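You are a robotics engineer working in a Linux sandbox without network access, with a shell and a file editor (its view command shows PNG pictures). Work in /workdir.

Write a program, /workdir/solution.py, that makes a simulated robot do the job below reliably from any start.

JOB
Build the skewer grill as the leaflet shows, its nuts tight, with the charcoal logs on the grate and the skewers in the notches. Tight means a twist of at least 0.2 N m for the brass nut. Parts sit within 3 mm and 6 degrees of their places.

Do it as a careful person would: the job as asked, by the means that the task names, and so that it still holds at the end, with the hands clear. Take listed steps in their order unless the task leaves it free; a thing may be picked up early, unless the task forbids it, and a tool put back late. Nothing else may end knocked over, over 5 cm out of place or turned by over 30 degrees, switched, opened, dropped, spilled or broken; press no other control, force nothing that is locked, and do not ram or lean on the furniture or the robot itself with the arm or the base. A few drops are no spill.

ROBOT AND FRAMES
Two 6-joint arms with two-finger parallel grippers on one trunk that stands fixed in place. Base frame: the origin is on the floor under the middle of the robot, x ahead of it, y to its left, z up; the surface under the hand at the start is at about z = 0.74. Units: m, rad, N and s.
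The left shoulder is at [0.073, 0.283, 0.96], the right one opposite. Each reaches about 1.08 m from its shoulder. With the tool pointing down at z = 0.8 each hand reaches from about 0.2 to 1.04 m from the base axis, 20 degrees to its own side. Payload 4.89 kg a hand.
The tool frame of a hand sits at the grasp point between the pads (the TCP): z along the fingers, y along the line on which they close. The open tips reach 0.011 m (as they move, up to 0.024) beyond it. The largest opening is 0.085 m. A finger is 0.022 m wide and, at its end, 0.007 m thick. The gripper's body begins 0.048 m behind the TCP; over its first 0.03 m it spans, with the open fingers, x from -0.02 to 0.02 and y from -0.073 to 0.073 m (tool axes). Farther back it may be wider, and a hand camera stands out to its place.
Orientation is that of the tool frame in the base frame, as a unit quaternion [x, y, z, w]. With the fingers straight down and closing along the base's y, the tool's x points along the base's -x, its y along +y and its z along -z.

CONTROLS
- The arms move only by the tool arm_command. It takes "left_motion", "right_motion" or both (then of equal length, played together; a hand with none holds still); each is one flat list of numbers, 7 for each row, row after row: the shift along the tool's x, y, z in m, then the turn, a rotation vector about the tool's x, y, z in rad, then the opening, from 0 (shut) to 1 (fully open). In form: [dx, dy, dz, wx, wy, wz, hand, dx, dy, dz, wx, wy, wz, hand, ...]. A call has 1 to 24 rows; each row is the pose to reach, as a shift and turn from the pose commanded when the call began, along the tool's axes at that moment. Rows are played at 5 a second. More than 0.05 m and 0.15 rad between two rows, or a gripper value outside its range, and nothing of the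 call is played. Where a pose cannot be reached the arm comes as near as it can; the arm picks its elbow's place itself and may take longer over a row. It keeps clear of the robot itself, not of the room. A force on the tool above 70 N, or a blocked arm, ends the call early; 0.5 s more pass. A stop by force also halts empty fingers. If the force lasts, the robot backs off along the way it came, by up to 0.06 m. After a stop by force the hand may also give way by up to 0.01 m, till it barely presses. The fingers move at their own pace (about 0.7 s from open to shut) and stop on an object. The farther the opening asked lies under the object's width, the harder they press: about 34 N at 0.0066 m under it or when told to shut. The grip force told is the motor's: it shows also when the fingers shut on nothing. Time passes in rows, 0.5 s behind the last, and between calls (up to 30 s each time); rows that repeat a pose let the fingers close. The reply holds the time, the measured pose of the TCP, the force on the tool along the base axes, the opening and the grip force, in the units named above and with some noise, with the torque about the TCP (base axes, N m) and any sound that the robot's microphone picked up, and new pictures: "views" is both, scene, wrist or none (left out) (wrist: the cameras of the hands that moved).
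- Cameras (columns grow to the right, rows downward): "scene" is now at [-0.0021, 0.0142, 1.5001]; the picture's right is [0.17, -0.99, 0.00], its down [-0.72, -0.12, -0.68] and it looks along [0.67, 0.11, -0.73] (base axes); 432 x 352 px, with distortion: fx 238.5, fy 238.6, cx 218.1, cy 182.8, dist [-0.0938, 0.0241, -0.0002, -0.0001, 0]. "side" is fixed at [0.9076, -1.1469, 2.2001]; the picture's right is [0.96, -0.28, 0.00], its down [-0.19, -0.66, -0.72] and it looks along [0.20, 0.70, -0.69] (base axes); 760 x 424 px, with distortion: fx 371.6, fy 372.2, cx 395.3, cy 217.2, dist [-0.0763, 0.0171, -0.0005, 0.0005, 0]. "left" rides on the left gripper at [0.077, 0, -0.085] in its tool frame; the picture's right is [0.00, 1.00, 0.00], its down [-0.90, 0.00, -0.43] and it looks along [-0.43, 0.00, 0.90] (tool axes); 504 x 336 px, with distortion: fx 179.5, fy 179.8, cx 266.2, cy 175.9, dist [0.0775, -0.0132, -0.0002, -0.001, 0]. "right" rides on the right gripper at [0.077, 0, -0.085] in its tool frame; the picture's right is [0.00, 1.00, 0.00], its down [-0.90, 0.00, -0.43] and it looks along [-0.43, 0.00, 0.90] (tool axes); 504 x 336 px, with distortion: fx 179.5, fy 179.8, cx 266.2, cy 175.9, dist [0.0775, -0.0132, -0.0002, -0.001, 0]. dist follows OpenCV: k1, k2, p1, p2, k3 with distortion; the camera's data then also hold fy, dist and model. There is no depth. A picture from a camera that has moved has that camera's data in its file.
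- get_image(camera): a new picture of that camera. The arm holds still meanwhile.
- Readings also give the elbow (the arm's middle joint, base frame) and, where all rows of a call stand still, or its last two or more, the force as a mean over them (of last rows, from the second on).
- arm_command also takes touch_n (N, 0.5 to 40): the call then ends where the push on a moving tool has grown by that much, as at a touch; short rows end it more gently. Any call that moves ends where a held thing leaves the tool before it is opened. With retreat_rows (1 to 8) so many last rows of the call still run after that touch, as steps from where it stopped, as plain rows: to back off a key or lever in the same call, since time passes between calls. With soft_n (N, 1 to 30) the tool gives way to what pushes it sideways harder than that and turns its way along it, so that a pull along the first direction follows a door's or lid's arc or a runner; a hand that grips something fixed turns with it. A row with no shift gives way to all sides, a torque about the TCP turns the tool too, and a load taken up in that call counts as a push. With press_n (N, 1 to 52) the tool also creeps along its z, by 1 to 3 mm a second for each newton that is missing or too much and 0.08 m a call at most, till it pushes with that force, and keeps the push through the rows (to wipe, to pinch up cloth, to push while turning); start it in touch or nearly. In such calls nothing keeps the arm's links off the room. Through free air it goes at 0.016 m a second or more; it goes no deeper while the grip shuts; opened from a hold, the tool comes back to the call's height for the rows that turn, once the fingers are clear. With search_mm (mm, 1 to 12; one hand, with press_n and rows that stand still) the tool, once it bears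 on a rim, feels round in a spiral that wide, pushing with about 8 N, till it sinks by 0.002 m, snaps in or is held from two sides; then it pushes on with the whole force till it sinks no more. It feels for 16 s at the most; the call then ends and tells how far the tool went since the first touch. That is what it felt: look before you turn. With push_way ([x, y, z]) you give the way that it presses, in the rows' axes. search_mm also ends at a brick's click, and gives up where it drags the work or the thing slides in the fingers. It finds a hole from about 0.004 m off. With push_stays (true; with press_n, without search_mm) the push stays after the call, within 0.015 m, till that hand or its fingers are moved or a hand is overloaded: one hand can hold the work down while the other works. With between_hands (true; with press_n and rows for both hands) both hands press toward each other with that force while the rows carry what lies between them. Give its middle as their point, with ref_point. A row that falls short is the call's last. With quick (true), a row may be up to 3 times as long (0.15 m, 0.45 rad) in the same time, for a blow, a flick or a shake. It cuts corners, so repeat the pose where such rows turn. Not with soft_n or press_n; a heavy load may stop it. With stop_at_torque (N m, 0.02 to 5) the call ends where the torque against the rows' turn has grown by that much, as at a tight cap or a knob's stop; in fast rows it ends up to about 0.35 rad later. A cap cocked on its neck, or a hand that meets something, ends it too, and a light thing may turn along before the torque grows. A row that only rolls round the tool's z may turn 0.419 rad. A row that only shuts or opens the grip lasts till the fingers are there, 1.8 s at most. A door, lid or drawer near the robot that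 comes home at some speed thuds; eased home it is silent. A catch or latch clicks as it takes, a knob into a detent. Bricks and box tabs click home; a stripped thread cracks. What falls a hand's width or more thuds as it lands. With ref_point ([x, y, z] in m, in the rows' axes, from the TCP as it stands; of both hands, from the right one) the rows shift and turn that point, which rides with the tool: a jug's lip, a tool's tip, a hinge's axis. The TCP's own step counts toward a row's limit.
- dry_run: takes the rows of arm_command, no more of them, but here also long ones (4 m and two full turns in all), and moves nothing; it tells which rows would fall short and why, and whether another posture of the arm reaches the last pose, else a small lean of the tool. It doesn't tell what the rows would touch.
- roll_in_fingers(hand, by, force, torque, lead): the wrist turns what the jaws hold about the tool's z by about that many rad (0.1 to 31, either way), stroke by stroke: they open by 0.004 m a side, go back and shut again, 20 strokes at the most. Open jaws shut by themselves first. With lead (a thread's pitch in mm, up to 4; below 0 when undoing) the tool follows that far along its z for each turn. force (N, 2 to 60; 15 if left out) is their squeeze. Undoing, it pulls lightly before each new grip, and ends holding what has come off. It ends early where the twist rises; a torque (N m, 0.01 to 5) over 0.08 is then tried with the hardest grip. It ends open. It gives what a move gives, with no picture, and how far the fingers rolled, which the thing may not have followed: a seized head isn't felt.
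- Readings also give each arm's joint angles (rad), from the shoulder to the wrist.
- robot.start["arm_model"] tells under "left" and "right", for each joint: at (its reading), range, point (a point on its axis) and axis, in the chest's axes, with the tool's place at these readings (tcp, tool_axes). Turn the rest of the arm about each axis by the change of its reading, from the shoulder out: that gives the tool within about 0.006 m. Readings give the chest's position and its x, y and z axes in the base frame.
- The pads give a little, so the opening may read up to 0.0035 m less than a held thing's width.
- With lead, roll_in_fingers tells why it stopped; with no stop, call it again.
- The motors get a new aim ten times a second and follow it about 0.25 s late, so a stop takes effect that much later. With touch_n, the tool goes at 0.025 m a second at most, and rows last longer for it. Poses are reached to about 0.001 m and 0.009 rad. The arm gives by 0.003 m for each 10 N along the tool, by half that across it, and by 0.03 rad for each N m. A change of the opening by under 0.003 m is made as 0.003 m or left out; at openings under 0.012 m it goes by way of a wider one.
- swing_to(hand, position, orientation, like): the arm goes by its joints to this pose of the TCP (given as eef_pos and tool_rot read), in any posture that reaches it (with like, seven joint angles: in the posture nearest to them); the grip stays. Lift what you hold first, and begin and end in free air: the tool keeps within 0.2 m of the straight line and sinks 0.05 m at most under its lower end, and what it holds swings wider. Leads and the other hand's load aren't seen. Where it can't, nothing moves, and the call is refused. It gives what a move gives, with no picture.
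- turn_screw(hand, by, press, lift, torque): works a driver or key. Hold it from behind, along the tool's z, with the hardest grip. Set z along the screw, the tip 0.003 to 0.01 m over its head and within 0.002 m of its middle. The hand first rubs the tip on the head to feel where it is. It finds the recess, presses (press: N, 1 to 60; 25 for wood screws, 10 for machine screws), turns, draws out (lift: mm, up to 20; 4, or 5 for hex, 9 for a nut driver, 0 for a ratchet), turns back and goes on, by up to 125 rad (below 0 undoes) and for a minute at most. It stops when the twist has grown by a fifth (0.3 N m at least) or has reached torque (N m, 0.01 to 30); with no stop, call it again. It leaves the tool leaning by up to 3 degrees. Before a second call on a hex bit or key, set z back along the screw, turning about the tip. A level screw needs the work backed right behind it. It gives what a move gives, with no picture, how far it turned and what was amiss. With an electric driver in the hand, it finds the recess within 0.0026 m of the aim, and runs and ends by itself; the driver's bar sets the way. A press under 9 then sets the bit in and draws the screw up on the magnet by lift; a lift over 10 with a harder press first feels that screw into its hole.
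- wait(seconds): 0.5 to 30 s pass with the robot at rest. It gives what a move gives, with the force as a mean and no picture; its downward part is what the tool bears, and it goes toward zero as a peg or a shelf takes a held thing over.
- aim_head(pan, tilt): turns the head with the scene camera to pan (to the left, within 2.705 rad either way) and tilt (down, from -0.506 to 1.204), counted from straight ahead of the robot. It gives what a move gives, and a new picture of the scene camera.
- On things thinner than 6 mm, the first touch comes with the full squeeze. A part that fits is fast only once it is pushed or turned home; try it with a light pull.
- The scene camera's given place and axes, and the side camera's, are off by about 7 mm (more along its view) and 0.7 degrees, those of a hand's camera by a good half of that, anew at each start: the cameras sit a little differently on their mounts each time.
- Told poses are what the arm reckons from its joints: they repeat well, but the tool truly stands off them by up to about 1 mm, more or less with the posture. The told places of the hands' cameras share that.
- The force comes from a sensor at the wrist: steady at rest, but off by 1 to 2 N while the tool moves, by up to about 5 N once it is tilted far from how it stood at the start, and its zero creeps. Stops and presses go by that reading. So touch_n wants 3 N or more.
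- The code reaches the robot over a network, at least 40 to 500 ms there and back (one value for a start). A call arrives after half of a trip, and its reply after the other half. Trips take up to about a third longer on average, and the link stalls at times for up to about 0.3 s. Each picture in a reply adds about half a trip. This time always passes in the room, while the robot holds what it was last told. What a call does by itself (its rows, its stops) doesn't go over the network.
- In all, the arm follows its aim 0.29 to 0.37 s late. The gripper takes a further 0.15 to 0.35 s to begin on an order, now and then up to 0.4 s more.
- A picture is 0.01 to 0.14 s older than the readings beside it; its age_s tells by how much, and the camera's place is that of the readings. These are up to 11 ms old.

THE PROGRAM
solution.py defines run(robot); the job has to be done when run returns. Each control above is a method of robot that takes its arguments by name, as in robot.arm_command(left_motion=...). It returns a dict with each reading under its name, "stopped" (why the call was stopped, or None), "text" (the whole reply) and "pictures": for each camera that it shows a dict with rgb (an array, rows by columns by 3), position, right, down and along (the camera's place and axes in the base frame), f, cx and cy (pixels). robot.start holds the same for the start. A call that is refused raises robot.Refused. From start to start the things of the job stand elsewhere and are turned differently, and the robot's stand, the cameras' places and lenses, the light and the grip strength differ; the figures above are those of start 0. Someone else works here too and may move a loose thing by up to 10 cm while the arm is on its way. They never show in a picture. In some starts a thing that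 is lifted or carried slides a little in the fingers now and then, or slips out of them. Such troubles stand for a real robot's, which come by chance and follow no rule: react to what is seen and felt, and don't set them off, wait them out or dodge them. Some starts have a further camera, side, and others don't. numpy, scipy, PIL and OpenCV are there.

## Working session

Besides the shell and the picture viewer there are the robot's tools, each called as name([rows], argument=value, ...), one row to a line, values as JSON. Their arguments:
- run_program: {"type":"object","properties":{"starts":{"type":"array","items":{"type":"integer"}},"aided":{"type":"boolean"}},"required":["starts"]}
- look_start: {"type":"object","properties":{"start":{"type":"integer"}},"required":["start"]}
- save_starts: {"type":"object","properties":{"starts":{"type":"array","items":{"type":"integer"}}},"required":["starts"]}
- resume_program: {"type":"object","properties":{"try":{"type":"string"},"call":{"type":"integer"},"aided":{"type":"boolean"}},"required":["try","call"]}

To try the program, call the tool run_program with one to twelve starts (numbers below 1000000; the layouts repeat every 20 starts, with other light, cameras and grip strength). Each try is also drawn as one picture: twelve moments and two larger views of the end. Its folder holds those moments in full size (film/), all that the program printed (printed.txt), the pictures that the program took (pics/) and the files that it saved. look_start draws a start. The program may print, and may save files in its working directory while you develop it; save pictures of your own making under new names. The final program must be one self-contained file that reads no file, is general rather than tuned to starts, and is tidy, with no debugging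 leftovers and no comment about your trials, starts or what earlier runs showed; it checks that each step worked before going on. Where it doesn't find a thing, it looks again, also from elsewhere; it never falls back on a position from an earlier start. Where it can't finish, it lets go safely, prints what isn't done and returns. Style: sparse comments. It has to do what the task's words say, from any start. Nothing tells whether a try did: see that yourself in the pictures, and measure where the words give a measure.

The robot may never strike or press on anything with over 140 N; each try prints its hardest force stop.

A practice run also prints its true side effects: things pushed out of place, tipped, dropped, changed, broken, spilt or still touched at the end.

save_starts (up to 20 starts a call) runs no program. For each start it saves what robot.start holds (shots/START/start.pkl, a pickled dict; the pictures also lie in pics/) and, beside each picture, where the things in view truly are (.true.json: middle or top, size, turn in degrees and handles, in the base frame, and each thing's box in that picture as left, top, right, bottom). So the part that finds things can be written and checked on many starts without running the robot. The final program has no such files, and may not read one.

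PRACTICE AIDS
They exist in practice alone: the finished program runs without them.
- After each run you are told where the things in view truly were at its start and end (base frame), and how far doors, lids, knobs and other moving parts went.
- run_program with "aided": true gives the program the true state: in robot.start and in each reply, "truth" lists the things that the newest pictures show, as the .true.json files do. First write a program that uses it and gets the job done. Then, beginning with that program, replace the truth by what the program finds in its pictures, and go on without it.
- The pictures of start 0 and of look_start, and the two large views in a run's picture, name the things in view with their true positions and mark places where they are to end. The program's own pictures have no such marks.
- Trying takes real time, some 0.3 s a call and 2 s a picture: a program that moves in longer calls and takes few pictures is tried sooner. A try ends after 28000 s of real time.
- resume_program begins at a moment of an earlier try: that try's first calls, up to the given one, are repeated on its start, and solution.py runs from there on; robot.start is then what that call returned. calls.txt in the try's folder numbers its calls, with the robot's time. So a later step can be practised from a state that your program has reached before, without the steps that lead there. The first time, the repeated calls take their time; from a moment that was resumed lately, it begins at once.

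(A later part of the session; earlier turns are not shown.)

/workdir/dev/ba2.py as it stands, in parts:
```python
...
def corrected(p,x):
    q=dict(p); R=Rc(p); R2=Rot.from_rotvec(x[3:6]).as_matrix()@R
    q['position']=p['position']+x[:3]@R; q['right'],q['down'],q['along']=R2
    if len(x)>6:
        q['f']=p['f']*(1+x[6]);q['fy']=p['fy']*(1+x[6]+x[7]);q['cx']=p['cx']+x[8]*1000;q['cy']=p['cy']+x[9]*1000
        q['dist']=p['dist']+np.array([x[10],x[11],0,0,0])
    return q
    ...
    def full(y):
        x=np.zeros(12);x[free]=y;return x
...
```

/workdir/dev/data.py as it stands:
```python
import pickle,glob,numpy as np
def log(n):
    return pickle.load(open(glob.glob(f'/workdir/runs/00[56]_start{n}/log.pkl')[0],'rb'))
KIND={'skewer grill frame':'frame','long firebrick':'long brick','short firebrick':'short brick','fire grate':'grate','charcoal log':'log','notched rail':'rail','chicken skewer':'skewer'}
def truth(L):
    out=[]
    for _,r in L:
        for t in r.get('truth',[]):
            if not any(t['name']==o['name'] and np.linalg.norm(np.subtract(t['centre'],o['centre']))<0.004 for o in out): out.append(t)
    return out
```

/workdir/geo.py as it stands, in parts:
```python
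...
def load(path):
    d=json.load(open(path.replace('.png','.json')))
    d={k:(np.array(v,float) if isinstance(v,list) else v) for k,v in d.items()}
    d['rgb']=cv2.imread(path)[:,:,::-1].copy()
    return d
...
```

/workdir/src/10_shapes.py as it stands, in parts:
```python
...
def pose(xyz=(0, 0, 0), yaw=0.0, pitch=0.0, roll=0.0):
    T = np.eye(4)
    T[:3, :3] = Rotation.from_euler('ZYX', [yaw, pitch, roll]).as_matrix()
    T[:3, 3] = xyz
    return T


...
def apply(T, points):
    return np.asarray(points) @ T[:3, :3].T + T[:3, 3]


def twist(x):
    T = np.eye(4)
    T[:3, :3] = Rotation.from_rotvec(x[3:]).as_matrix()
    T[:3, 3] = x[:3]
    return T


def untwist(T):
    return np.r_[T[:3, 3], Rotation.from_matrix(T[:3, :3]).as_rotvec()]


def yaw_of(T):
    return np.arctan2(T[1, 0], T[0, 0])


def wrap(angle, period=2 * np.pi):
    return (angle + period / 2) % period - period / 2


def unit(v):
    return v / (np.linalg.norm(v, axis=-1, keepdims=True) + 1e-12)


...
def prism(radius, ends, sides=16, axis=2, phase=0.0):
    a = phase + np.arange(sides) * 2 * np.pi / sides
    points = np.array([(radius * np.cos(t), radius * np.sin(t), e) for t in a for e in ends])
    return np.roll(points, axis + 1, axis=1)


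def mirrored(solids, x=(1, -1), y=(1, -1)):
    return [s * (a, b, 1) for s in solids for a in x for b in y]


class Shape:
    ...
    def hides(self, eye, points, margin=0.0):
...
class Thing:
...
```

```bash
cd /workdir && cat > src/20_views.py <<'EOF'


# ---------------------------------------------------------------- the gripper, in its tool frame

STROKE = 0.0852


def tip_reach(opening):
    return 0.011 + np.sqrt(0.0575 ** 2 - (opening / 2 - 0.0057) ** 2) - 0.044


def finger_solids(opening):
    h, tip = opening / 2 / MM, tip_reach(opening) / MM
    pad = box((-11, 11), (h, h + 7), (tip - 38, tip))
    back = np.vstack([box((-11, 11), (h + 2, h + 7.5), (tip - 4,)), box((-13.5, 13.5), (h + 2, h + 12.5), (tip - 12, tip - 44))])
    link = np.vstack([box((-20, 20), (h + 4, h + 14), (tip - 38,)), box((-20, 20), (h - 2, h + 33), (tip - 50,)),
                      box((-20, 20), (5, 73), (-90,)), box((-14, 14), (64 + h / 5,), (-70,))])
    return mirrored([pad, back, link], x=(1,))


PALM = [box((-22, 22), (-38, 38), (-95, -71)), prism(39, (-200, -90), 12)]
HOUSINGS = [box((63, 99), (-21, 21), (-124, -80)), box((-60, -30), (-25, 25), (-130, -78))]


# ---------------------------------------------------------------- pictures

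class Camera:
    """A hand camera; `error` is how it truly sits against its told place."""

    def __init__(self):
        self.error = np.eye(4)


class View:
    def __init__(self, camera, picture, tool, opening):
        self.camera, self.tool, self.opening = camera, tool, opening
        self.told = camera_pose(picture)
        self.rgb = np.asarray(picture['rgb'], np.uint8)
        self.focal = np.array([picture['f'], picture.get('fy', picture['f'])])
        self.centre = np.array([picture['cx'], picture['cy']])
        self.dist = np.asarray(picture.get('dist', np.zeros(5)), float)
        self.size = np.array(self.rgb.shape[1::-1])
        self.free = np.zeros(self.rgb.shape[:2], np.uint8)
        self.free[3:-3, 3:-3] = 1
        for solid in finger_solids(opening) + PALM[:1]:
            outline = self.outline(apply(tool, solid * MM))
            cv2.fillConvexPoly(self.free, outline, 0)
            cv2.polylines(self.free, [outline], True, 0, 7)

    @property
    def T(self):
        return self.told @ self.camera.error

    def project(self, points):
        c = apply(inv(self.T), points)
        xy = c[..., :2] / np.maximum(c[..., 2:], 1e-3)
        x, y, r2 = xy[..., 0], xy[..., 1], (xy ** 2).sum(-1)
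        k1, k2, p1, p2, k3 = self.dist
        r2 = np.minimum(r2, 3.5)
        gain = 1 + r2 * (k1 + r2 * (k2 + r2 * k3))
        near = r2 < 3.5
        bent = np.stack([x * gain + near * (2 * p1 * x * y + p2 * (r2 + 2 * x * x)),
                         y * gain + near * (2 * p2 * x * y + p1 * (r2 + 2 * y * y))], -1)
        return np.clip(bent * self.focal + self.centre, -5000, 5000)

    def outline(self, corners):
        steps = np.linspace(0, 1, 5)[:, None, None, None]
        points = (corners[:, None] * steps + corners[None] * (1 - steps)).reshape(-1, 3)
        points = points[apply(inv(self.T), points)[:, 2] > 0.004]
        if len(points) < 3:
            return np.full((1, 1, 2), -100, np.int32)
        return cv2.convexHull(self.project(points).round().astype(np.int32))

    def shows(self, pixels):
        at = np.clip(pixels.round().astype(int), 0, self.size - 1)
        return self.free[at[..., 1], at[..., 0]] > 0

    def gradient(self):
        image = cv2.GaussianBlur(np.sqrt(self.rgb.astype(np.float32) + 25), (0, 0), 0.6)
        return [cv2.Sobel(image, -1, *d, ksize=3, scale=1 / 8) for d in ((1, 0), (0, 1))]


def camera_pose(picture):
    u, _, v = np.linalg.svd(np.array([picture['right'], picture['down'], picture['along']], float).T)
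    T = pose(picture['position'])
    T[:3, :3] = u @ v
    return T


def sample(image, pixels, how=cv2.INTER_LINEAR):
    pixels = pixels.astype(np.float32)
    return cv2.remap(image, pixels[..., 0], pixels[..., 1], how, borderMode=cv2.BORDER_REPLICATE)


def unhidden(view, points, things, own=None):
    eye = view.T[:3, 3]
    seen = view.shows(view.project(points))
    for thing in things:
        rays, to = points[seen] - eye, thing.middle - eye
        along = np.clip(rays @ to / (rays ** 2).sum(1), 0, 1)
        close = np.flatnonzero(seen)[np.linalg.norm(rays * along[:, None] - to, axis=1) < thing.shape.radius + 0.004]
        if len(close):
            back = inv(thing.T)
            margin = -0.1 * MM if thing is own else 0.3 * MM
            seen[close] = ~thing.shape.hides(apply(back, eye), apply(back, points[close]), margin)
    return seen


# ---------------------------------------------------------------- fitting shapes to the edges in pictures

ON_TABLE = np.array([0.05, 0.05, 1e-5, 1e-5, 1e-5, 1.0])


class Edges:
    """The edge points of one thing that one view should show."""

    def __init__(self, thing, view, gradient, others):
        self.thing, self.view, self.gradient = thing, view, gradient
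        shape = thing.shape
        toward = apply(inv(thing.T), view.T[:3, 3]) - shape.points
        f1, f2 = (shape.n1 * toward).sum(1) > 0, (shape.n2 * toward).sum(1) > 0
        index = np.flatnonzero((f1 != f2) | (f1 & f2 & ~shape.smooth))
        index = index[unhidden(view, apply(thing.T, shape.points[index]), others, thing)]
        self.points, self.tangents, self.rim = shape.points[index], shape.tangents[index], (f1 != f2)[index]

    def measure(self, reach):
        """Per point: place, pixels per metre of shift, pixels to the edge found, and a weight."""
        view, T = self.view, self.thing.T
        points = apply(T, self.points)
        at = view.project(points)
        J = (view.project(points[:, None] + np.eye(3) * 1e-5) - at[:, None]) / 1e-5
        tangent = np.einsum('nij,ni->nj', J, self.tangents @ T[:3, :3].T)
        normal = unit(tangent)[:, ::-1] * (1, -1)
        steps = np.arange(-2 * reach - 1, 2 * reach + 1.1, 0.5)
        pixels = at[:, None] + normal[:, None] * steps[:, None]
        gx, gy = (sample(g, pixels, cv2.INTER_CUBIC) for g in self.gradient)
        strength = np.linalg.norm(gx * normal[:, None, :1] + gy * normal[:, None, 1:], axis=2)
        a, b, c = strength[:, :-2], strength[:, 1:-1], strength[:, 2:]
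        score = (b >= a) * (b > c) * np.sqrt(b) * np.exp(-0.5 * (steps[1:-1] / reach) ** 2) * view.shows(pixels[:, 1:-1])
        best = np.arange(len(at)), score.argmax(1)
        a, b, c = a[best], b[best], c[best]
        offset = steps[1:-1][best[1]] + 0.25 * (a - c) / np.minimum(a - 2 * b + c, -1e-6)
        weight = (score[best] > 0) * b ** 2 / (b ** 2 + 0.6 ** 2) * np.minimum(np.linalg.norm(tangent, axis=1) * 0.0025, 1.5)
        return points, np.einsum('nij,nj->ni', J, normal), offset * (weight > 0), weight * np.where(self.rim, 1, 0.5)


def fit(things, views, others=(), slack=ON_TABLE, cameras=(), reaches=(3, 3, 2, 2, 1.5, 1, 1, 1)):
    """Moves the things, and the cameras named, till their edges lie on those of the pictures."""
    movers = list(things) + list(cameras)
    began = [t.T for t in things]
    prior = np.concatenate([slack] * len(things) + [[0.006, 0.006, 0.008, 0.01, 0.01, 0.01]] * len(cameras)) ** -2.0
    gradients = [v.gradient() for v in views]
    scene = list(things) + [t for t in others if t not in things]
    for turn, reach in enumerate(reaches):
        if turn % 4 == 0:
            sets = [Edges(t, v, g, scene) for t in things for v, g in zip(views, gradients)]
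            sets = [e for e in sets if len(e.points) > 3]
        rows = []
        for e in sets:
            points, g, offset, weight = e.measure(reach)
            blocks = [(e.thing, e.thing.T, 1)] + [(e.view.camera, e.view.T, -1)] * (e.view.camera in cameras)
            J = np.hstack([s * np.hstack([g @ T[:3, :3], np.cross(points - T[:3, 3], g) @ T[:3, :3]]) for _, T, s in blocks])
            rows.append((np.concatenate([6 * movers.index(m) + np.arange(6) for m, _, _ in blocks]), J, offset, weight))
        drift = np.concatenate([untwist(inv(T) @ t.T) for t, T in zip(things, began)] + [untwist(c.error) for c in cameras])
        step = np.zeros(len(prior))
        for _ in range(4):
            H, b = np.diag(prior), -prior * drift
            for index, J, offset, weight in rows:
                w = weight / (1 + ((offset - J @ step[index]) / (0.4 * reach)) ** 2)
                H[np.ix_(index, index)] += (J.T * w) @ J
                b[index] += (J.T * w) @ offset
            step = np.linalg.solve(H, b)
        for mover, x in zip(movers, step.reshape(-1, 6)):
            if mover in things:
                mover.T = mover.T @ twist(x)
            else:
                mover.error = mover.error @ twist(x)
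    return sets
EOF
cat > dev/lib.py <<'EOF'
import sys,glob,time
sys.path.insert(0,'/workdir/dev')
exec(''.join(open(f).read() for f in sorted(glob.glob('/workdir/src/[0-9]*.py'))))
from data import *
def tool_of(rep,side):
    T=pose(rep[side+'_eef_pos']); T[:3,:3]=Rotation.from_quat(rep[side+'_tool_rot']).as_matrix(); return T
def views_of(L,tags,cams):
    out=[]
    for tag,rep in L:
        if tag in tags:
            for s in ('left','right'):
                if s in rep.get('pictures',{}):
                    v=View(cams[s],rep['pictures'][s],tool_of(rep,s),rep[s+'_opening']); v.side=s; v.tag=tag; out.append(v)
    return out
def true_things(L):
    out=[]
    for t in truth(L):
        k=KIND[t['name']]; c=t['centre']; y=np.radians(t['yaw'])
        if k in('log','skewer'): y+=np.pi/2
        out.append(Thing(k,pose((c[0],c[1],TABLE+(0.019 if k=='skewer' else 0)),y)))
    return out
def draw(v,things,k=3,crop=None,mask=False,gamma=0.7,meas=False):
    im=((v.rgb[:,:,::-1]/255.)**gamma*255).astype(np.uint8)
    if mask: im[v.free==0]//=2
    im=cv2.resize(im,None,fx=k,fy=k,interpolation=cv2.INTER_CUBIC)
    g=v.gradient()
    for t in things:
        e=Edges(t,v,g,things)
        if not len(e.points): continue
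        uv=v.project(apply(t.T,e.points))
        for p,r in zip(uv,e.rim):
            x,y=((p+0.5)*k-0.5).round().astype(int)
            if 0<=y<im.shape[0] and 0<=x<im.shape[1]: im[y:y+1+(k>3),x:x+1+(k>3)]=(0,0,255) if r else (0,255,0)
    if crop is not None: im=im[int(crop[1]*k):int(crop[3]*k),int(crop[0]*k):int(crop[2]*k)]
    return im
def tile(ims,cols,out='a.png'):
    H=max(i.shape[0] for i in ims);W=max(i.shape[1] for i in ims)
    ims=[cv2.copyMakeBorder(i,0,H-i.shape[0]+2,0,W-i.shape[1]+2,0) for i in ims]
    while len(ims)%cols: ims.append(np.zeros_like(ims[0]))
    cv2.imwrite('/workdir/view/'+out,np.vstack([np.hstack(ims[i:i+cols]) for i in range(0,len(ims),cols)]))
np.set_printoptions(precision=2,suppress=True,linewidth=170)
EOF
cat > dev/t1.py <<'EOF'
from lib import *
L=log(19); cams={'left':Camera(),'right':Camera()}
V=[v for v in views_of(L,['grip'],cams) if v.side=='left'][:5]+views_of(L,['part'],cams)[:1]
ims=[]
for v in V:
    im=draw(v,[],1.3); m=cv2.resize(v.free,im.shape[1::-1],interpolation=cv2.INTER_NEAREST)
    cv2.drawContours(im,cv2.findContours(m,cv2.RETR_LIST,cv2.CHAIN_APPROX_NONE)[0],-1,(0,0,255)); ims.append(im[150:])
tile(ims,2)
EOF
cd dev && python3 t1.py
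```

```text
(no output)
```

View /workdir/view/a.png

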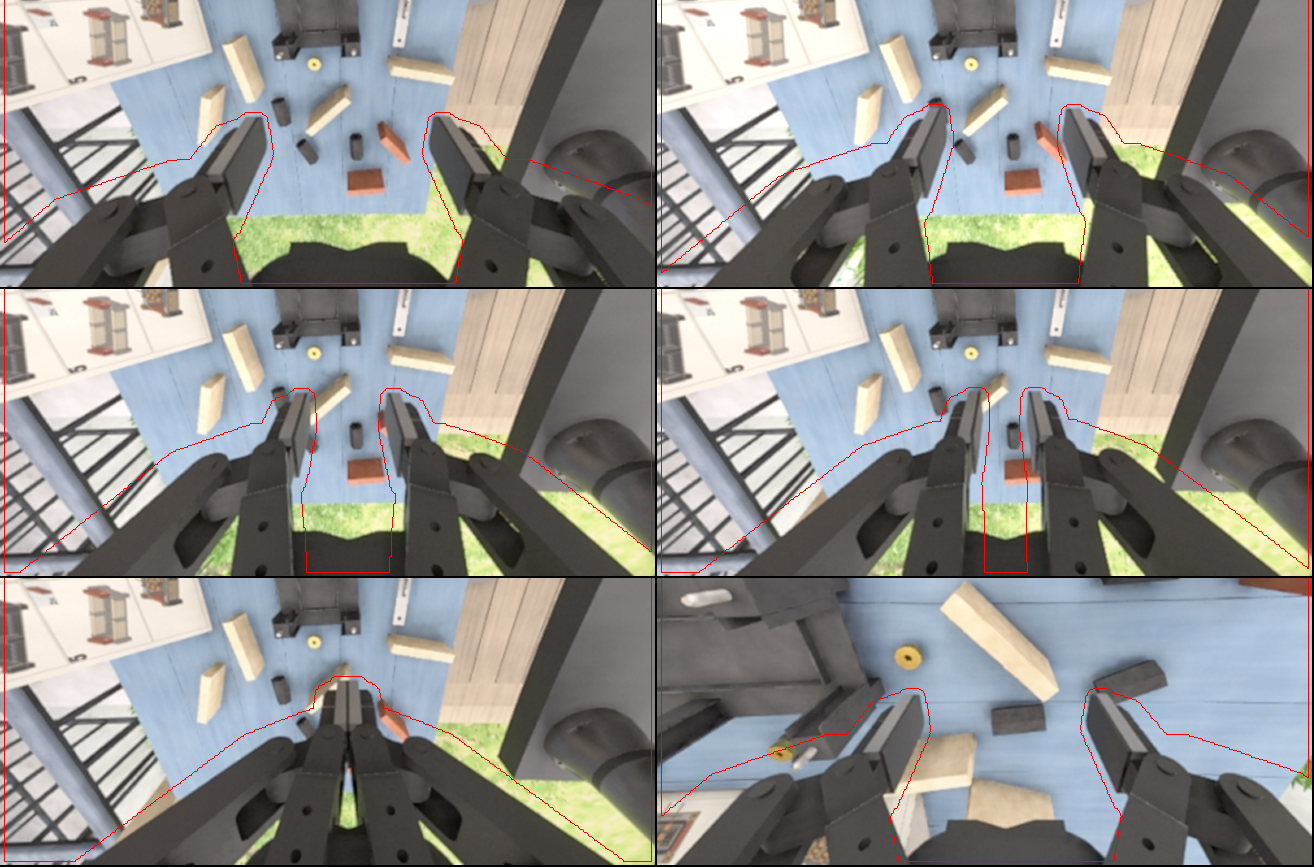

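```bash
cd /workdir && sed -i 's/PALM = \[box((-22, 22), (-38, 38), (-95, -71))/PALM = [box((-30, 30), (-38, 38), (-95, -56))/' src/20_views.py && cat > dev/t2.py <<'EOF'
from lib import *
for n in map(int,sys.argv[1:]):
    L=log(n); cams={'left':Camera(),'right':Camera()}
    V=views_of(L,['survey','frame','part'],cams); T=true_things(L)
    use=[t for t in T if t.kind in('frame','long brick','short brick','rail')]
    T0=[t.T for t in use]; t0=time.time()
    fit(use,[v for v in V if v.tag=='survey'],T,cameras=list(cams.values()),reaches=(4,4,3,3,2,2,1.5,1))
    print(n,'survey',*[untwist(c.error)*1000 for c in cams.values()],round(time.time()-t0,1))
    fit(use,V,T,cameras=list(cams.values()),reaches=(4,4,3,3,2,2,1.5,1,1,1))
    print(n,'all   ',*[untwist(c.error)*1000 for c in cams.values()],round(time.time()-t0,1))
    print('  ',np.array([np.r_[(t.T-a)[:2,3]*1000,np.degrees(wrap(yaw_of(t.T)-yaw_of(a)))] for t,a in zip(use,T0)]).round(1).tolist())
F=[v for v in V if v.tag=='frame']
tile([draw(v,use,3,crop=(60,40,440,280)) for v in (F[1],F[2],F[6],F[9])],2)
EOF
cd dev && python3 t2.py 3 5 0
```

```text
3 survey [ 2.51 -1.36 -4.4  -0.52 -3.35  1.74] [ 1.85  0.1  -1.78 -3.84 -5.51 -2.13] 1.3
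3 all    [ 2.74 -1.97 -3.87 -1.61 -3.78  1.65] [ 2.47  0.3  -1.49 -3.35 -5.92 -3.2 ] 4.1
   [[0.3, 1.0, -0.3], [0.1, 1.5, -0.3], [-0.2, 1.1, -0.3], [-0.2, 1.7, 0.9], [0.2, 1.8, 0.0], [-0.3, 1.8, 0.0], [-0.4, 1.2, -0.1], [0.1, 0.8, 0.5], [0.0, 1.0, 0.1]]
5 survey [  2.83  -0.48  -3.14  -2.86   2.05 -10.52] [  0.75  -1.07  -2.72  -7.74  -5.29 -12.09] 1.3
5 all    [  3.29  -0.42  -2.99  -3.48   1.32 -11.36] [  1.37  -0.4   -2.1   -7.77  -5.3  -13.35] 4.1
   [[-1.0, 1.5, 0.3], [-1.8, 0.5, 0.5], [-1.4, 0.7, 0.2], [-2.5, 1.0, -0.1], [-2.8, 0.5, 0.4], [-2.5, -0.0, 1.1], [-1.7, 0.6, -0.7], [-1.5, 0.6, 0.3], [-1.2, 0.9, 0.2]]
0 survey [ 3.42 -0.9  -0.04  5.28 -2.    4.32] [ 5.35  7.03  6.55 -5.51 -6.97 -2.96] 1.2
0 all    [ 3.33 -1.29 -0.12  4.38 -1.99  4.77] [ 2.59  3.64 10.96 -7.21  2.38  3.9 ] 3.7
   [[-1.6, -0.5, -0.2], [-1.0, -0.5, -0.1], [-1.1, -0.8, -0.4], [-0.8, -0.6, 0.5], [-1.6, -0.4, -0.1], [-1.1, -0.6, -0.5], [-0.7, -0.3, -0.1], [-1.0, 0.6, 0.2], [-1.1, 0.3, -0.5]]
```

View /workdir/view/a.png

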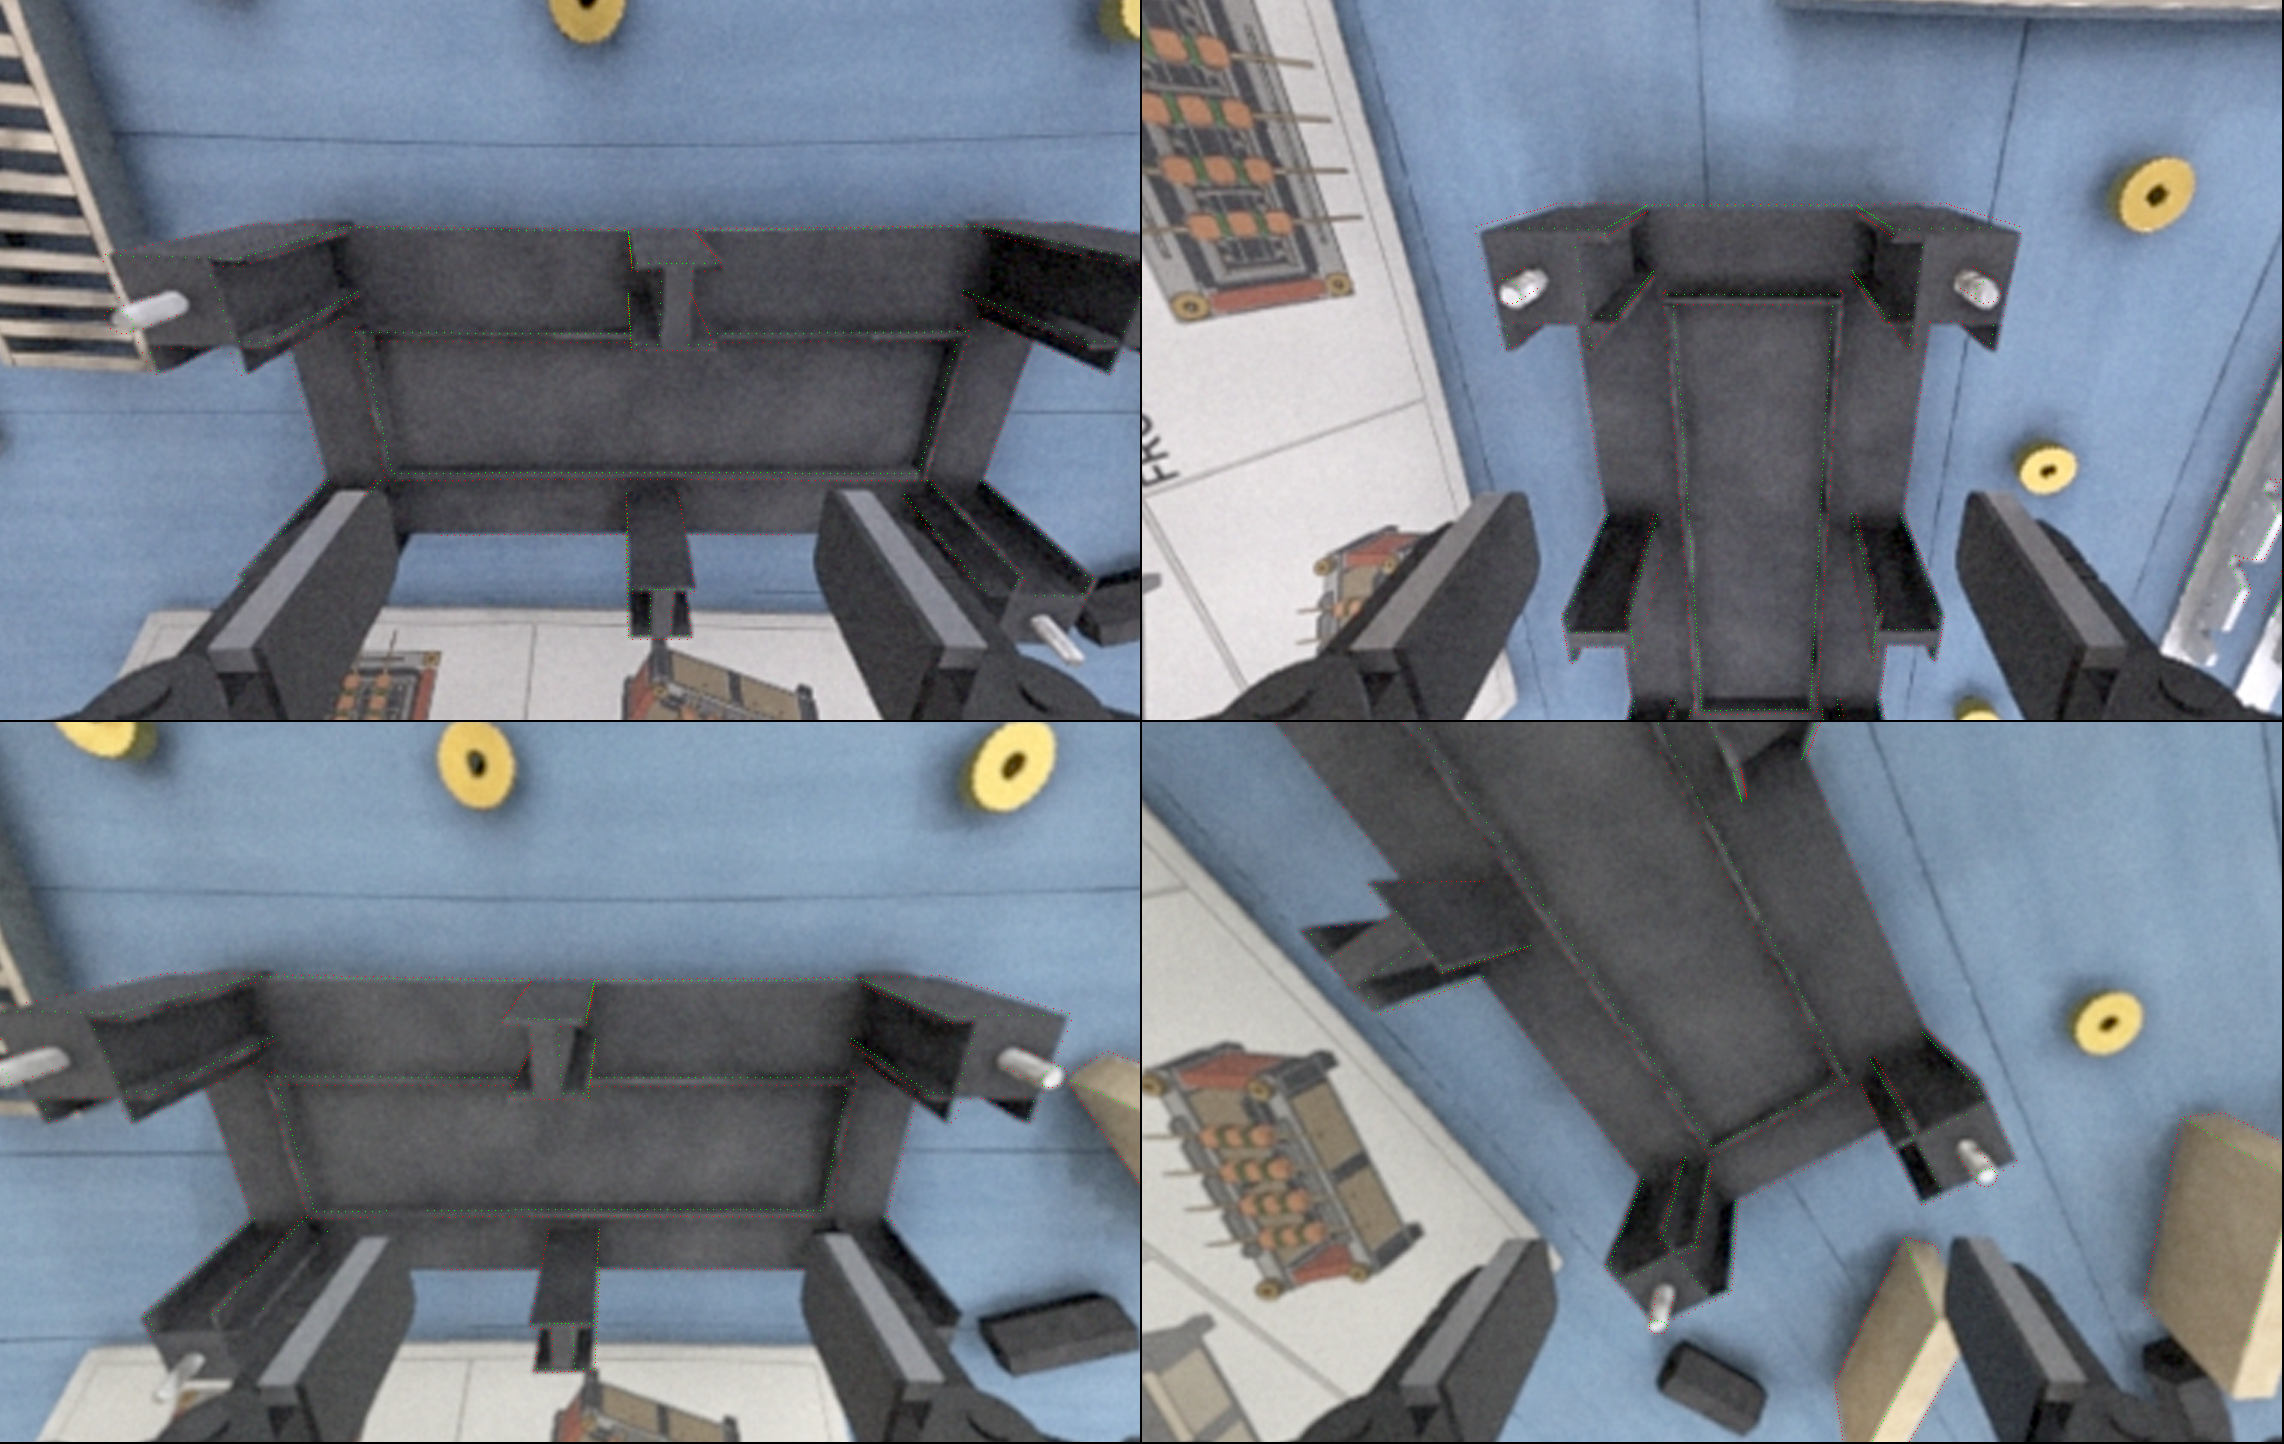

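```bash
cd /workdir/dev && cat > t3.py <<'EOF'
from lib import *
import pickle
out={}
for n in range(20):
    L=log(n); cams={'left':Camera(),'right':Camera()}
    V=views_of(L,['survey','frame','part'],cams); T=true_things(L)
    use=[t for t in T if t.kind in('frame','long brick','short brick','rail')]
    fit(use,V,T,cameras=list(cams.values()),reaches=(5,5,4,4,3,3,2,2,1.5,1,1,1))
    rest=[t for t in T if t.kind in('grate',)]
    fit(rest,V,T)
    out[n]=([c.error for c in cams.values()],[(t.kind,t.T) for t in T])
    tabs=[]
    for v in V:
        g=np.stack(np.meshgrid(np.arange(0.4,0.95,0.01),np.arange(-0.55,0.6,0.01),[TABLE]),-1).reshape(-1,3)
        uv=v.project(g); uv=uv[v.shows(uv)]
        c=sample(v.rgb,uv[None])[0].astype(float)
        c=c[(c[:,2]>c[:,0]*1.15)&(c[:,2]>60)]
        tabs.append(np.median(c,0))
    tabs=np.array(tabs); l=np.array([v.side=='left' for v in V])
    print(n,*[untwist(c.error)*1000 for c in cams.values()],np.median(tabs[l],0),tabs[l,1].min(),tabs[l,1].max(),np.median(tabs[~l],0),tabs[~l,1].min(),tabs[~l,1].max())
pickle.dump(out,open('fits.pkl','wb'))
EOF
python3 t3.py
```

```text
0 [ 3.33 -1.29 -0.12  4.38 -1.98  4.77] [ 2.59  3.64 10.96 -7.2   2.38  3.9 ] [101. 127. 153.] 112.0 139.0 [100. 124. 158.] 111.0 135.0
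1 [ 0.31 -2.37  7.43 -0.04  4.6   3.55] [ 0.76 -1.6   3.12 -2.89  0.27  4.95] [115.   129.5  142.75] 107.0 141.0 [121. 141. 152.] 117.0 156.0
2 [-0.43  2.12 -5.28 -6.39  6.19 11.62] [-1.66 -0.02  0.73 -2.82  6.81 -9.72] [102.5 134.  169. ] 110.0 152.0 [111. 151. 192.] 135.0 168.0
3 [ 2.74 -1.97 -3.87 -1.6  -3.79  1.65] [ 2.47  0.31 -1.48 -3.35 -5.91 -3.22] [105.5 130.5 157.5] 116.0 165.0 [ 85. 106. 132.] 94.0 113.0
4 [-1.09  0.99 -1.73  3.25  5.75 -2.74] [ 3.04 -0.96  5.84  2.95 -4.06 -2.33] [ 93.5 119.  143.5] 102.0 139.0 [ 87. 111. 137.] 96.0 125.0
5 [  3.29  -0.4   -2.97  -3.46   1.31 -11.38] [  1.38  -0.37  -2.07  -7.72  -5.29 -13.34] [104.  132.  164.5] 112.0 147.0 [104. 130. 156.] 119.0 148.0
6 [ 1.7   2.87 -7.29 -0.78 -1.06 -1.51] [-1.06  0.54 -2.59 -1.56 -1.43  1.78] [124.5 152.5 186.5] 139.0 181.0 [137. 171. 215.] 159.0 198.0
7 [-0.32 -0.1  -0.63 -4.57  1.68  1.12] [-1.96  3.92 -8.78  1.97  1.    7.13] [103.  128.5 157. ] 120.0 155.5 [ 93. 119. 143.] 108.0 125.0
8 [ 4.1   1.23 -6.64 -0.16  0.22 -4.62] [ 0.4  -3.01  1.43 -6.52  4.23 -7.63] [ 84.5 108.  140.5] 104.0 123.0 [ 86. 115. 150.] 103.0 124.0
9 [-0.92 -1.49 -3.02  1.79  6.52 -1.72] [ -0.28  -1.86   1.35  -2.71  -0.39 -14.26] [124.   153.   181.75] 137.0 170.0 [134. 172. 211.] 156.0 179.0
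10 [ 0.87 -1.11 -3.94  6.68 -2.63  5.14] [-2.04  2.81 -1.46 -0.06  3.56  2.45] [117.25 144.5  166.  ] 122.0 161.0 [118. 142. 161.] 133.0 161.0
11 [ 0.64 -4.53  2.96  0.17  4.35  4.3 ] [ 3.24  2.84 -2.86 -4.86  2.42  4.62] [102.  120.  139.5] 100.0 134.0 [109. 134. 159.] 114.0 144.0
12 [ 0.45  1.68 -1.92 -3.73  1.35 -2.16] [ 3.57 -1.43  6.16 -6.87 -2.1  10.44] [103.5 148.5 192. ] 123.0 166.0 [112. 141. 171.] 128.0 156.0
13 [-0.83  0.94  2.85 -6.63 -5.14  4.15] [-0.92  0.14 -4.27  2.55  6.21  0.92] [112.5 139.5 161.5] 126.0 153.0 [110. 134. 154.] 109.0 147.0
14 [ 2.09 -1.45  0.31 -0.98 -1.62 -3.84] [ 3.52  1.08  4.08  0.02 -4.05  3.97] [ 97.  124.5 153.5] 115.0 133.0 [103. 127. 147.] 107.0 139.0
15 [ 3.18  0.3   1.88 -0.08 -1.9   8.08] [ 1.57 -1.51 -2.65 -5.03 -3.7  -1.66] [124.5 149.5 182.5] 140.0 157.0 [134. 165. 202.] 155.0 174.0
16 [ 1.1   1.69  2.73 -3.6  -5.81  0.5 ] [-2.05  1.9  11.18 -0.36 -1.91 -6.33] [ 99.  122.5 142.5] 107.0 134.0 [ 94. 116. 133.] 104.0 128.0
17 [ 1.84  7.13  1.12 -1.2   3.65  4.58] [ 4.56  0.04 -3.91 -3.81  0.29  3.38] [109.5 135.5 165.5] 105.5 157.0 [119. 139. 161.] 119.0 155.0
18 [ 1.96 -1.18 -2.11  1.95 -1.73 -8.02] [ 1.24 -0.24  2.12 -9.09 -8.53 -2.27] [101.  128.5 160. ] 117.0 140.0 [114. 144. 181.] 134.0 154.0
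19 [ 0.32  1.54 -3.36 -5.13 -3.89  4.95] [ 4.9   0.08 -0.27  3.61 -2.7  -3.82] [134.5 157.  183. ] 140.0 173.0 [128. 154. 186.] 146.0 162.0
```

```bash
cd /workdir/dev && cat > t4.py <<'EOF'
from lib import *
import pickle
F=pickle.load(open('fits.pkl','rb'))
S={}
def table(v):
    g=np.stack(np.meshgrid(np.arange(0.4,0.95,0.01),np.arange(-0.55,0.6,0.01),[TABLE]),-1).reshape(-1,3)
    uv=v.project(g); uv=uv[v.shows(uv)]
    c=sample(v.rgb,uv[None])[0].astype(float)
    return np.median(c[(c[:,2]>c[:,0]*1.15)&(c[:,2]>60)],0)
rng=np.random.default_rng(0)
for n in range(20):
    L=log(n); cams={'left':Camera(),'right':Camera()}
    for c,e in zip(cams.values(),F[n][0]): c.error=e
    T=[Thing(k,t) for k,t in F[n][1]]
    for v in views_of(L,['survey','part'],cams):
        tb=table(v); im=cv2.GaussianBlur(v.rgb.astype(np.float32),(0,0),0.7)
        def add(name,P,own=None):
            P=P[unhidden(v,P,[t for t in T if t is not own])]
            if len(P): S.setdefault(name,[]).append(np.log((sample(im,v.project(P)[None])[0]+8)/(tb+8)))
        def U(a,b,c,k=6): return np.stack([rng.uniform(*a,k),rng.uniform(*b,k),rng.uniform(*c,k)],1)*MM
        for t in T:
            if 'brick' in t.kind:
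                add(t.kind,apply(t.T,U((-38,38),(-4,4),(60,60))),t)
                s=np.sign(apply(inv(t.T),v.T[:3,3])[1])
                if abs(apply(inv(t.T),v.T[:3,3])[1])>0.1: add(t.kind+' side',apply(t.T,U((-38,38),(9*s,9*s),(15,50))),t)
            if t.kind=='log': add('log',apply(t.T,U((-4,4),(-4,4),(20,20))),t)
            if t.kind=='frame': add('frame',apply(t.T,U((-100,100),(-25,25),(29,29))),t)
            if t.kind=='rail': add('rail',apply(t.T,U((-125,125),(-7,7),(5,5),12)),t)
            if t.kind=='grate': add('grate',apply(t.T,U((-105,105),(-26,26),(18,18),20)),t)
            if t.kind=='skewer': add('meat',apply(t.T,U((-3,3),(-3,3),(3,3))),t)
        add('table',U((450,900),(100,500),(740,740),20))
        f=np.log((im+8)/(tb+8)); yel=((f[...,1]-f[...,2])>0.72)&((f[...,0]-f[...,1])>0.28)&((f[...,0]-f[...,1])<0.5)&(f[...,0]>0)&(v.free>0)
        yel=cv2.erode(yel.astype(np.uint8),np.ones((3,3)))>0
        if yel.any(): S.setdefault('nut',[]).append(f[yel][rng.integers(0,yel.sum(),10)])
S={k:np.vstack(v) for k,v in S.items()}
pickle.dump(S,open('cols.pkl','wb'))
col=dict(zip(S,[(255,255,255),(0,200,255),(0,120,160),(0,0,255),(0,0,130),(255,0,255),(0,255,0),(255,255,0),(120,120,255),(255,0,0),(0,255,255),(128,128,128)]))
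A=np.zeros((700,700,3),np.uint8);B=A.copy()
for i,(k,f) in enumerate(S.items()):
    a,b,l=f[:,0]-f[:,1],f[:,1]-f[:,2],f.mean(1)
    print(k,len(f),np.percentile(a,[2,50,98]),np.percentile(b,[2,50,98]),np.percentile(l,[2,50,98]))
    for x,y,z in list(zip(a,b,l))[::max(1,len(f)//1500)]:
        cv2.circle(A,(int(100+x*500),int(620-y*500)),0,col[k]); cv2.circle(B,(int(100+(x+y)*330),int(220-z*250)),0,col[k])
    cv2.putText(A,k,(520,20+18*i),0,0.5,col[k])
tile([A,B],2)
EOF
python3 t4.py
```

```text
frame 1171 [0.18 0.21 0.23] [0.12 0.15 0.18] [-1.14 -0.73 -0.55]
long brick 4047 [0.17 0.28 0.33] [0.27 0.37 0.41] [0.3  0.43 0.54]
long brick side 2409 [0.27 0.32 0.37] [0.34 0.4  0.46] [-0.63 -0.01  0.35]
short brick 1904 [0.59 0.7  0.75] [0.36 0.44 0.48] [-0.14  0.01  0.14]
short brick side 1108 [0.61 0.75 0.8 ] [0.29 0.44 0.52] [-1.13 -0.58 -0.14]
grate 4108 [0.16 0.26 0.3 ] [0.14 0.26 0.33] [-1.23 -0.28  0.27]
log 3576 [0.18 0.21 0.24] [0.13 0.16 0.19] [-1.   -0.8  -0.64]
rail 4739 [0.17 0.21 0.24] [0.15 0.19 0.25] [-0.55  0.14  0.55]
meat 3075 [0.34 0.5  0.58] [0.39 0.5  0.6 ] [-0.35  0.1   0.34]
table 2869 [-0.03  0.01  0.32] [-0.03  0.    0.34] [-0.86 -0.02  0.22]
nut 3270 [0.3  0.4  0.47] [0.76 0.89 1.16] [-0.54 -0.03  0.31]
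```

View /workdir/view/a.png

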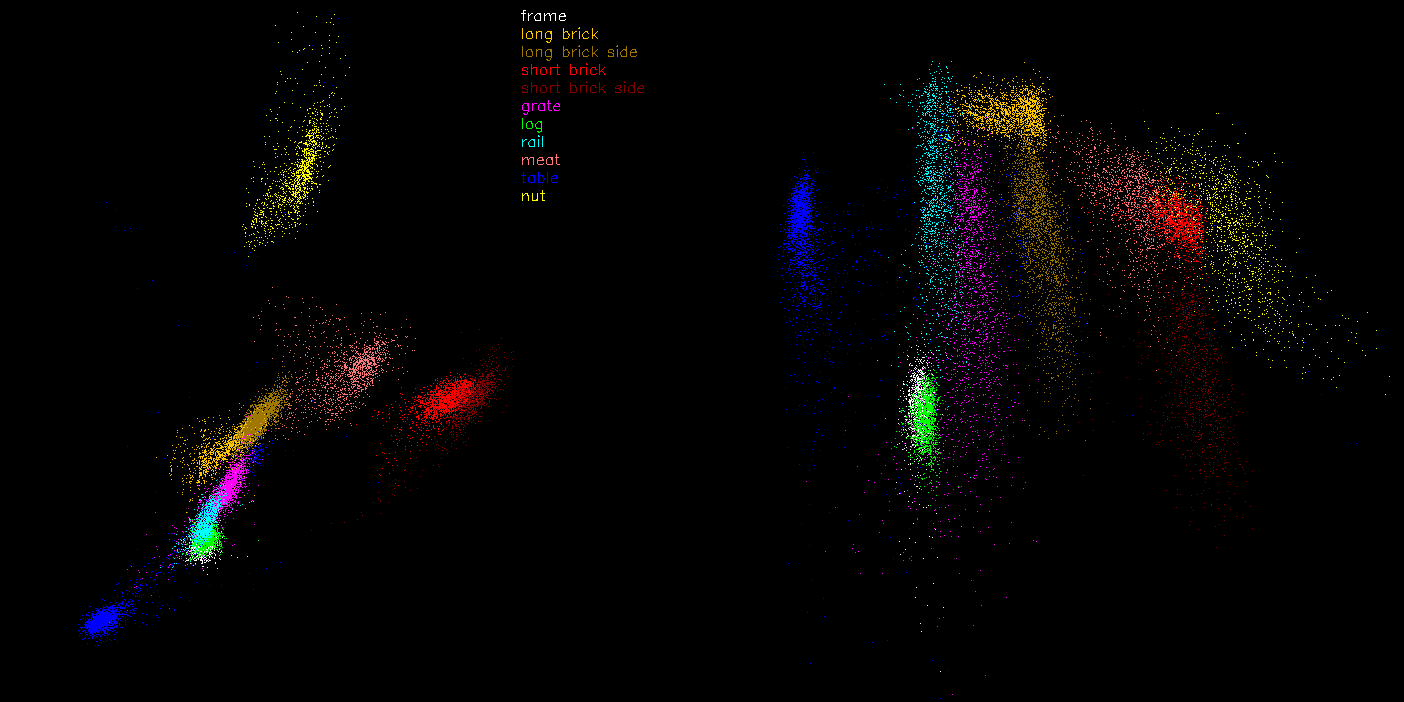

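```bash
cd /workdir && cat > src/30_find.py <<'EOF'


# ---------------------------------------------------------------- finding things by colour

BLUE, DARK, GREY, BEIGE, RED, MEAT, BRASS, GREEN, UNSEEN = range(9)

# Class, then mean and spread of ln(R/G), ln(G/B) and ln(brightness), all counted from the table's colour.
COLOURS = [(BLUE, (0.0, 0.0, -0.2), (0.055, 0.05, 0.5)), (DARK, (0.2, 0.15, -0.95), (0.05, 0.05, 0.3)),
           (GREY, (0.22, 0.21, 0.15), (0.05, 0.05, 0.35)), (BEIGE, (0.31, 0.4, 0.0), (0.05, 0.055, 0.45)),
           (BEIGE, (0.23, 0.32, 0.45), (0.05, 0.045, 0.12)), (RED, (0.72, 0.43, -0.3), (0.08, 0.07, 0.5)),
           (MEAT, (0.5, 0.53, 0.0), (0.07, 0.07, 0.4)), (BRASS, (0.38, 0.9, 0.0), (0.08, 0.17, 0.5)),
           (GREEN, (0.05, 0.65, -0.3), (0.1, 0.2, 0.5))]

# Classes of a thing's colour, height of the plan in which it is looked for, and its length and width there.
LOOKS = {'frame': ((DARK,), 28, 295, 141), 'grate': ((DARK, GREY, BEIGE), 12, 225, 58), 'log': ((DARK,), 20, 60, 28),
         'long brick': ((BEIGE,), 57, 116, 18), 'short brick': ((RED,), 57, 89, 18), 'rail': ((GREY, DARK), 5, 296, 22),
         'nut': ((BRASS,), 12, 22, 22), 'skewer': ((MEAT, GREEN), 22, 78, 22), 'leaflet': ((GREY,), 5, 420, 40)}
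CELL = 2.5 * MM
WORKTOP = (0.2, 1.25, -0.85, 0.9)


def labels(view):
    if not hasattr(view, 'labels'):
        image = cv2.GaussianBlur(view.rgb.astype(np.float32), (0, 0), 0.7) + 8
        bluish = (image[..., 2] > 1.12 * image[..., 0]) & (image[..., 1] > 1.06 * image[..., 0]) & (image[..., 2] > 80) & (view.free > 0)
        if bluish.mean() > 0.08 or view.camera.blue is None:
            view.camera.blue = np.median(image[bluish], axis=0) if bluish.any() else np.array([115, 140, 170])
        r, g, b = np.log(image / view.camera.blue).astype(np.float32).transpose(2, 0, 1)
        features = np.stack([r - g, g - b, (r + g + b) / 3], -1)
        cost = [(((features - np.float32(mean)) / np.float32(spread)) ** 2).sum(-1) for _, mean, spread in COLOURS]
        view.labels = np.array([c[0] for c in COLOURS], np.uint8)[np.argmin(cost, axis=0)]
        view.labels[view.free == 0] = UNSEEN
    return view.labels


def plan_view(views, classes, z, area):
    """For each cell of a level plane, the share of the views that show these classes there."""
    x0, x1, y0, y1 = area
    rows, cols = int((x1 - x0) / CELL / 4) + 1, int((y1 - y0) / CELL / 4) + 1
    i, j = np.mgrid[:rows, :cols] * 4 + 1.5
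    points = np.stack([x0 + i * CELL, y0 + j * CELL, np.full(i.shape, z)], -1)
    value, trust = np.zeros(9, np.float32), np.full(9, 0.5, np.float32)
    value[list(classes)] = trust[list(classes)] = trust[BLUE] = 1
    trust[UNSEEN] = 0
    total, weight = 0, 0.02
    for view in views:
        pixels, steep = (cv2.resize(a.astype(np.float32), None, fx=4, fy=4)
                         for a in (view.project(points), unit(view.T[:3, 3] - points)[..., 2] ** 3))
        seen = sample(labels(view), pixels, cv2.INTER_NEAREST)
        total, weight = total + value[seen] * steep, weight + trust[seen] * steep
    return total / weight


def proposals(kind, views, area, count, z=None):
    """The likeliest places of a kind of thing: rectangles of its colour with none around them."""
    classes, height, length, width = LOOKS[kind]
    plan = plan_view(views, classes, TABLE + height * MM if z is None else z, area)
    a, b = length * MM / CELL / 2, width * MM / CELL / 2
    size = int(np.hypot(a, b)) + 7
    i, j = np.mgrid[-size:size + 1, -size:size + 1]
    span = np.pi * {'nut': 0.01, 'leaflet': 2}.get(kind, 1)
    yaws = np.arange(0, span, min(0.25, 2.5 / a))
    best, turn = np.full(plan.shape, -1, np.float32), np.zeros(plan.shape)
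    for yaw in yaws:
        u, v = i * np.cos(yaw) + j * np.sin(yaw), j * np.cos(yaw) - i * np.sin(yaw)
        out = np.maximum(abs(u) - a, abs(v) - b)
        inside, ring = out < -0.3, (out > 0.8) & (out < 5)
        sides, ends = ring & (abs(u) < a) & ((v < 0) | (kind != 'leaflet')), ring & (abs(v) < b)
        kernel = inside / inside.sum() - 0.7 * sides / sides.sum() - 0.3 * ends / ends.sum()
        score = cv2.filter2D(plan, -1, kernel.astype(np.float32), borderType=cv2.BORDER_CONSTANT)
        turn[score > best] = yaw
        best = np.maximum(best, score)
    found = []
    i, j = np.indices(best.shape)
    for _ in range(count):
        at = np.unravel_index(best.argmax(), best.shape)
        if best[at] < 0.25:
            break
        yaw = turn[at]
        T = pose((area[0] + at[0] * CELL, area[2] + at[1] * CELL, TABLE), yaw)
        found.append(Thing(kind, T @ pose({'skewer': (0, 0, 0.019), 'leaflet': (0, -0.02, 0)}.get(kind, (0, 0, 0)))))
        found[-1].score = float(best[at])
        u, v = (i - at[0]) * np.cos(yaw) + (j - at[1]) * np.sin(yaw), (j - at[1]) * np.cos(yaw) - (i - at[0]) * np.sin(yaw)
        best[(abs(u) < 1.6 * a) & (abs(v) < 1.6 * b)] = -1
    return found
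EOF
python3 - <<'EOF'
import re
s=open('/workdir/src/20_views.py').read()
s=s.replace("""        self.error = np.eye(4)
""","""        self.error = np.eye(4)
        self.blue = None
""")
open('/workdir/src/20_views.py','w').write(s)
EOF
cd dev && cat > t5.py <<'EOF'
from lib import *
N={'frame':1,'grate':1,'log':3,'long brick':4,'short brick':2,'rail':2,'nut':4,'skewer':4,'leaflet':1}
for n in map(int,sys.argv[1:]):
    L=log(n); cams={'left':Camera(),'right':Camera()}
    V=views_of(L,['survey'],cams); T=true_things(L); t0=time.time(); s=''
    for k,c in N.items():
        P=proposals(k,V,WORKTOP,c+2)
        s+=k[:3]+':'
        for p in P:
            d=[np.linalg.norm(p.T[:2,3]-t.T[:2,3]) for t in T if t.kind==k]
            s+='%d%s '%(p.score*100,'' if not d else '/%d'%(min(d)*1000) if min(d)<0.02 else 'x')
    print(n,s,round(time.time()-t0,1))
pal=np.array([(200,120,60),(0,0,0),(200,200,200),(120,190,220),(0,0,220),(60,130,255),(0,255,255),(0,160,0),(90,0,90)],np.uint8)
tile([pal[labels(v)] for v in V[:6]]+[np.repeat((plan_view(V,LOOKS[k][0],TABLE+LOOKS[k][1]*MM,WORKTOP)[::-1,::-1,None]*255).astype(np.uint8),3,2)[60:396,100:604] for k in('frame','long brick','rail')],3)
EOF
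python3 t5.py 1 2 3 0
```

```text
1 fra:75/3 47x gra:68/1 58x 56x log:86/2 85/1 79/1 61x 60x lon:70/2 66/4 59x 58/14 57x 52x sho:69/1 67/0 30x 26/19 rai:88/2 87/2 67x 54x nut:77 72 68 65 ske:75/2 75x 71/2 71/3 68x 51x lea:77 66 60  5.5
2 fra:79/2 50x gra:82/0 58x 55x log:73/2 70/2 68/5 60x 59x lon:59/2 55/2 49/1 47x 47x 46x sho:64/4 58/2 rai:94/1 91/2 52x 50x nut:82 81 68 67 ske:79/1 76/2 75x 75/2 50x 50x lea:78 69 64  5.6
3 fra:77/2 43x gra:75/1 58x 58x log:83/2 83/3 83/1 70x 66x lon:68/6 61/2 60/4 58x 55/3 49x sho:76/1 66/3 rai:91/2 82/3 59x 52x nut:86 85 84 84 ske:77/1 76/1 76/1 75/1 53x 51x lea:77 76 65  5.7
0 fra:67/3 45x gra:62/4 53x 52x log:84/3 83/3 75/2 61x 55x lon:72/2 71/3 67/1 67/2 67x 66x sho:65/6 63/5 35/18 28x rai:64/1 62/3 44x 44x nut:80 75 51 47 ske:59x 59/8 57x 56/7 55x 53/7 lea:70 69 67  5.7
```

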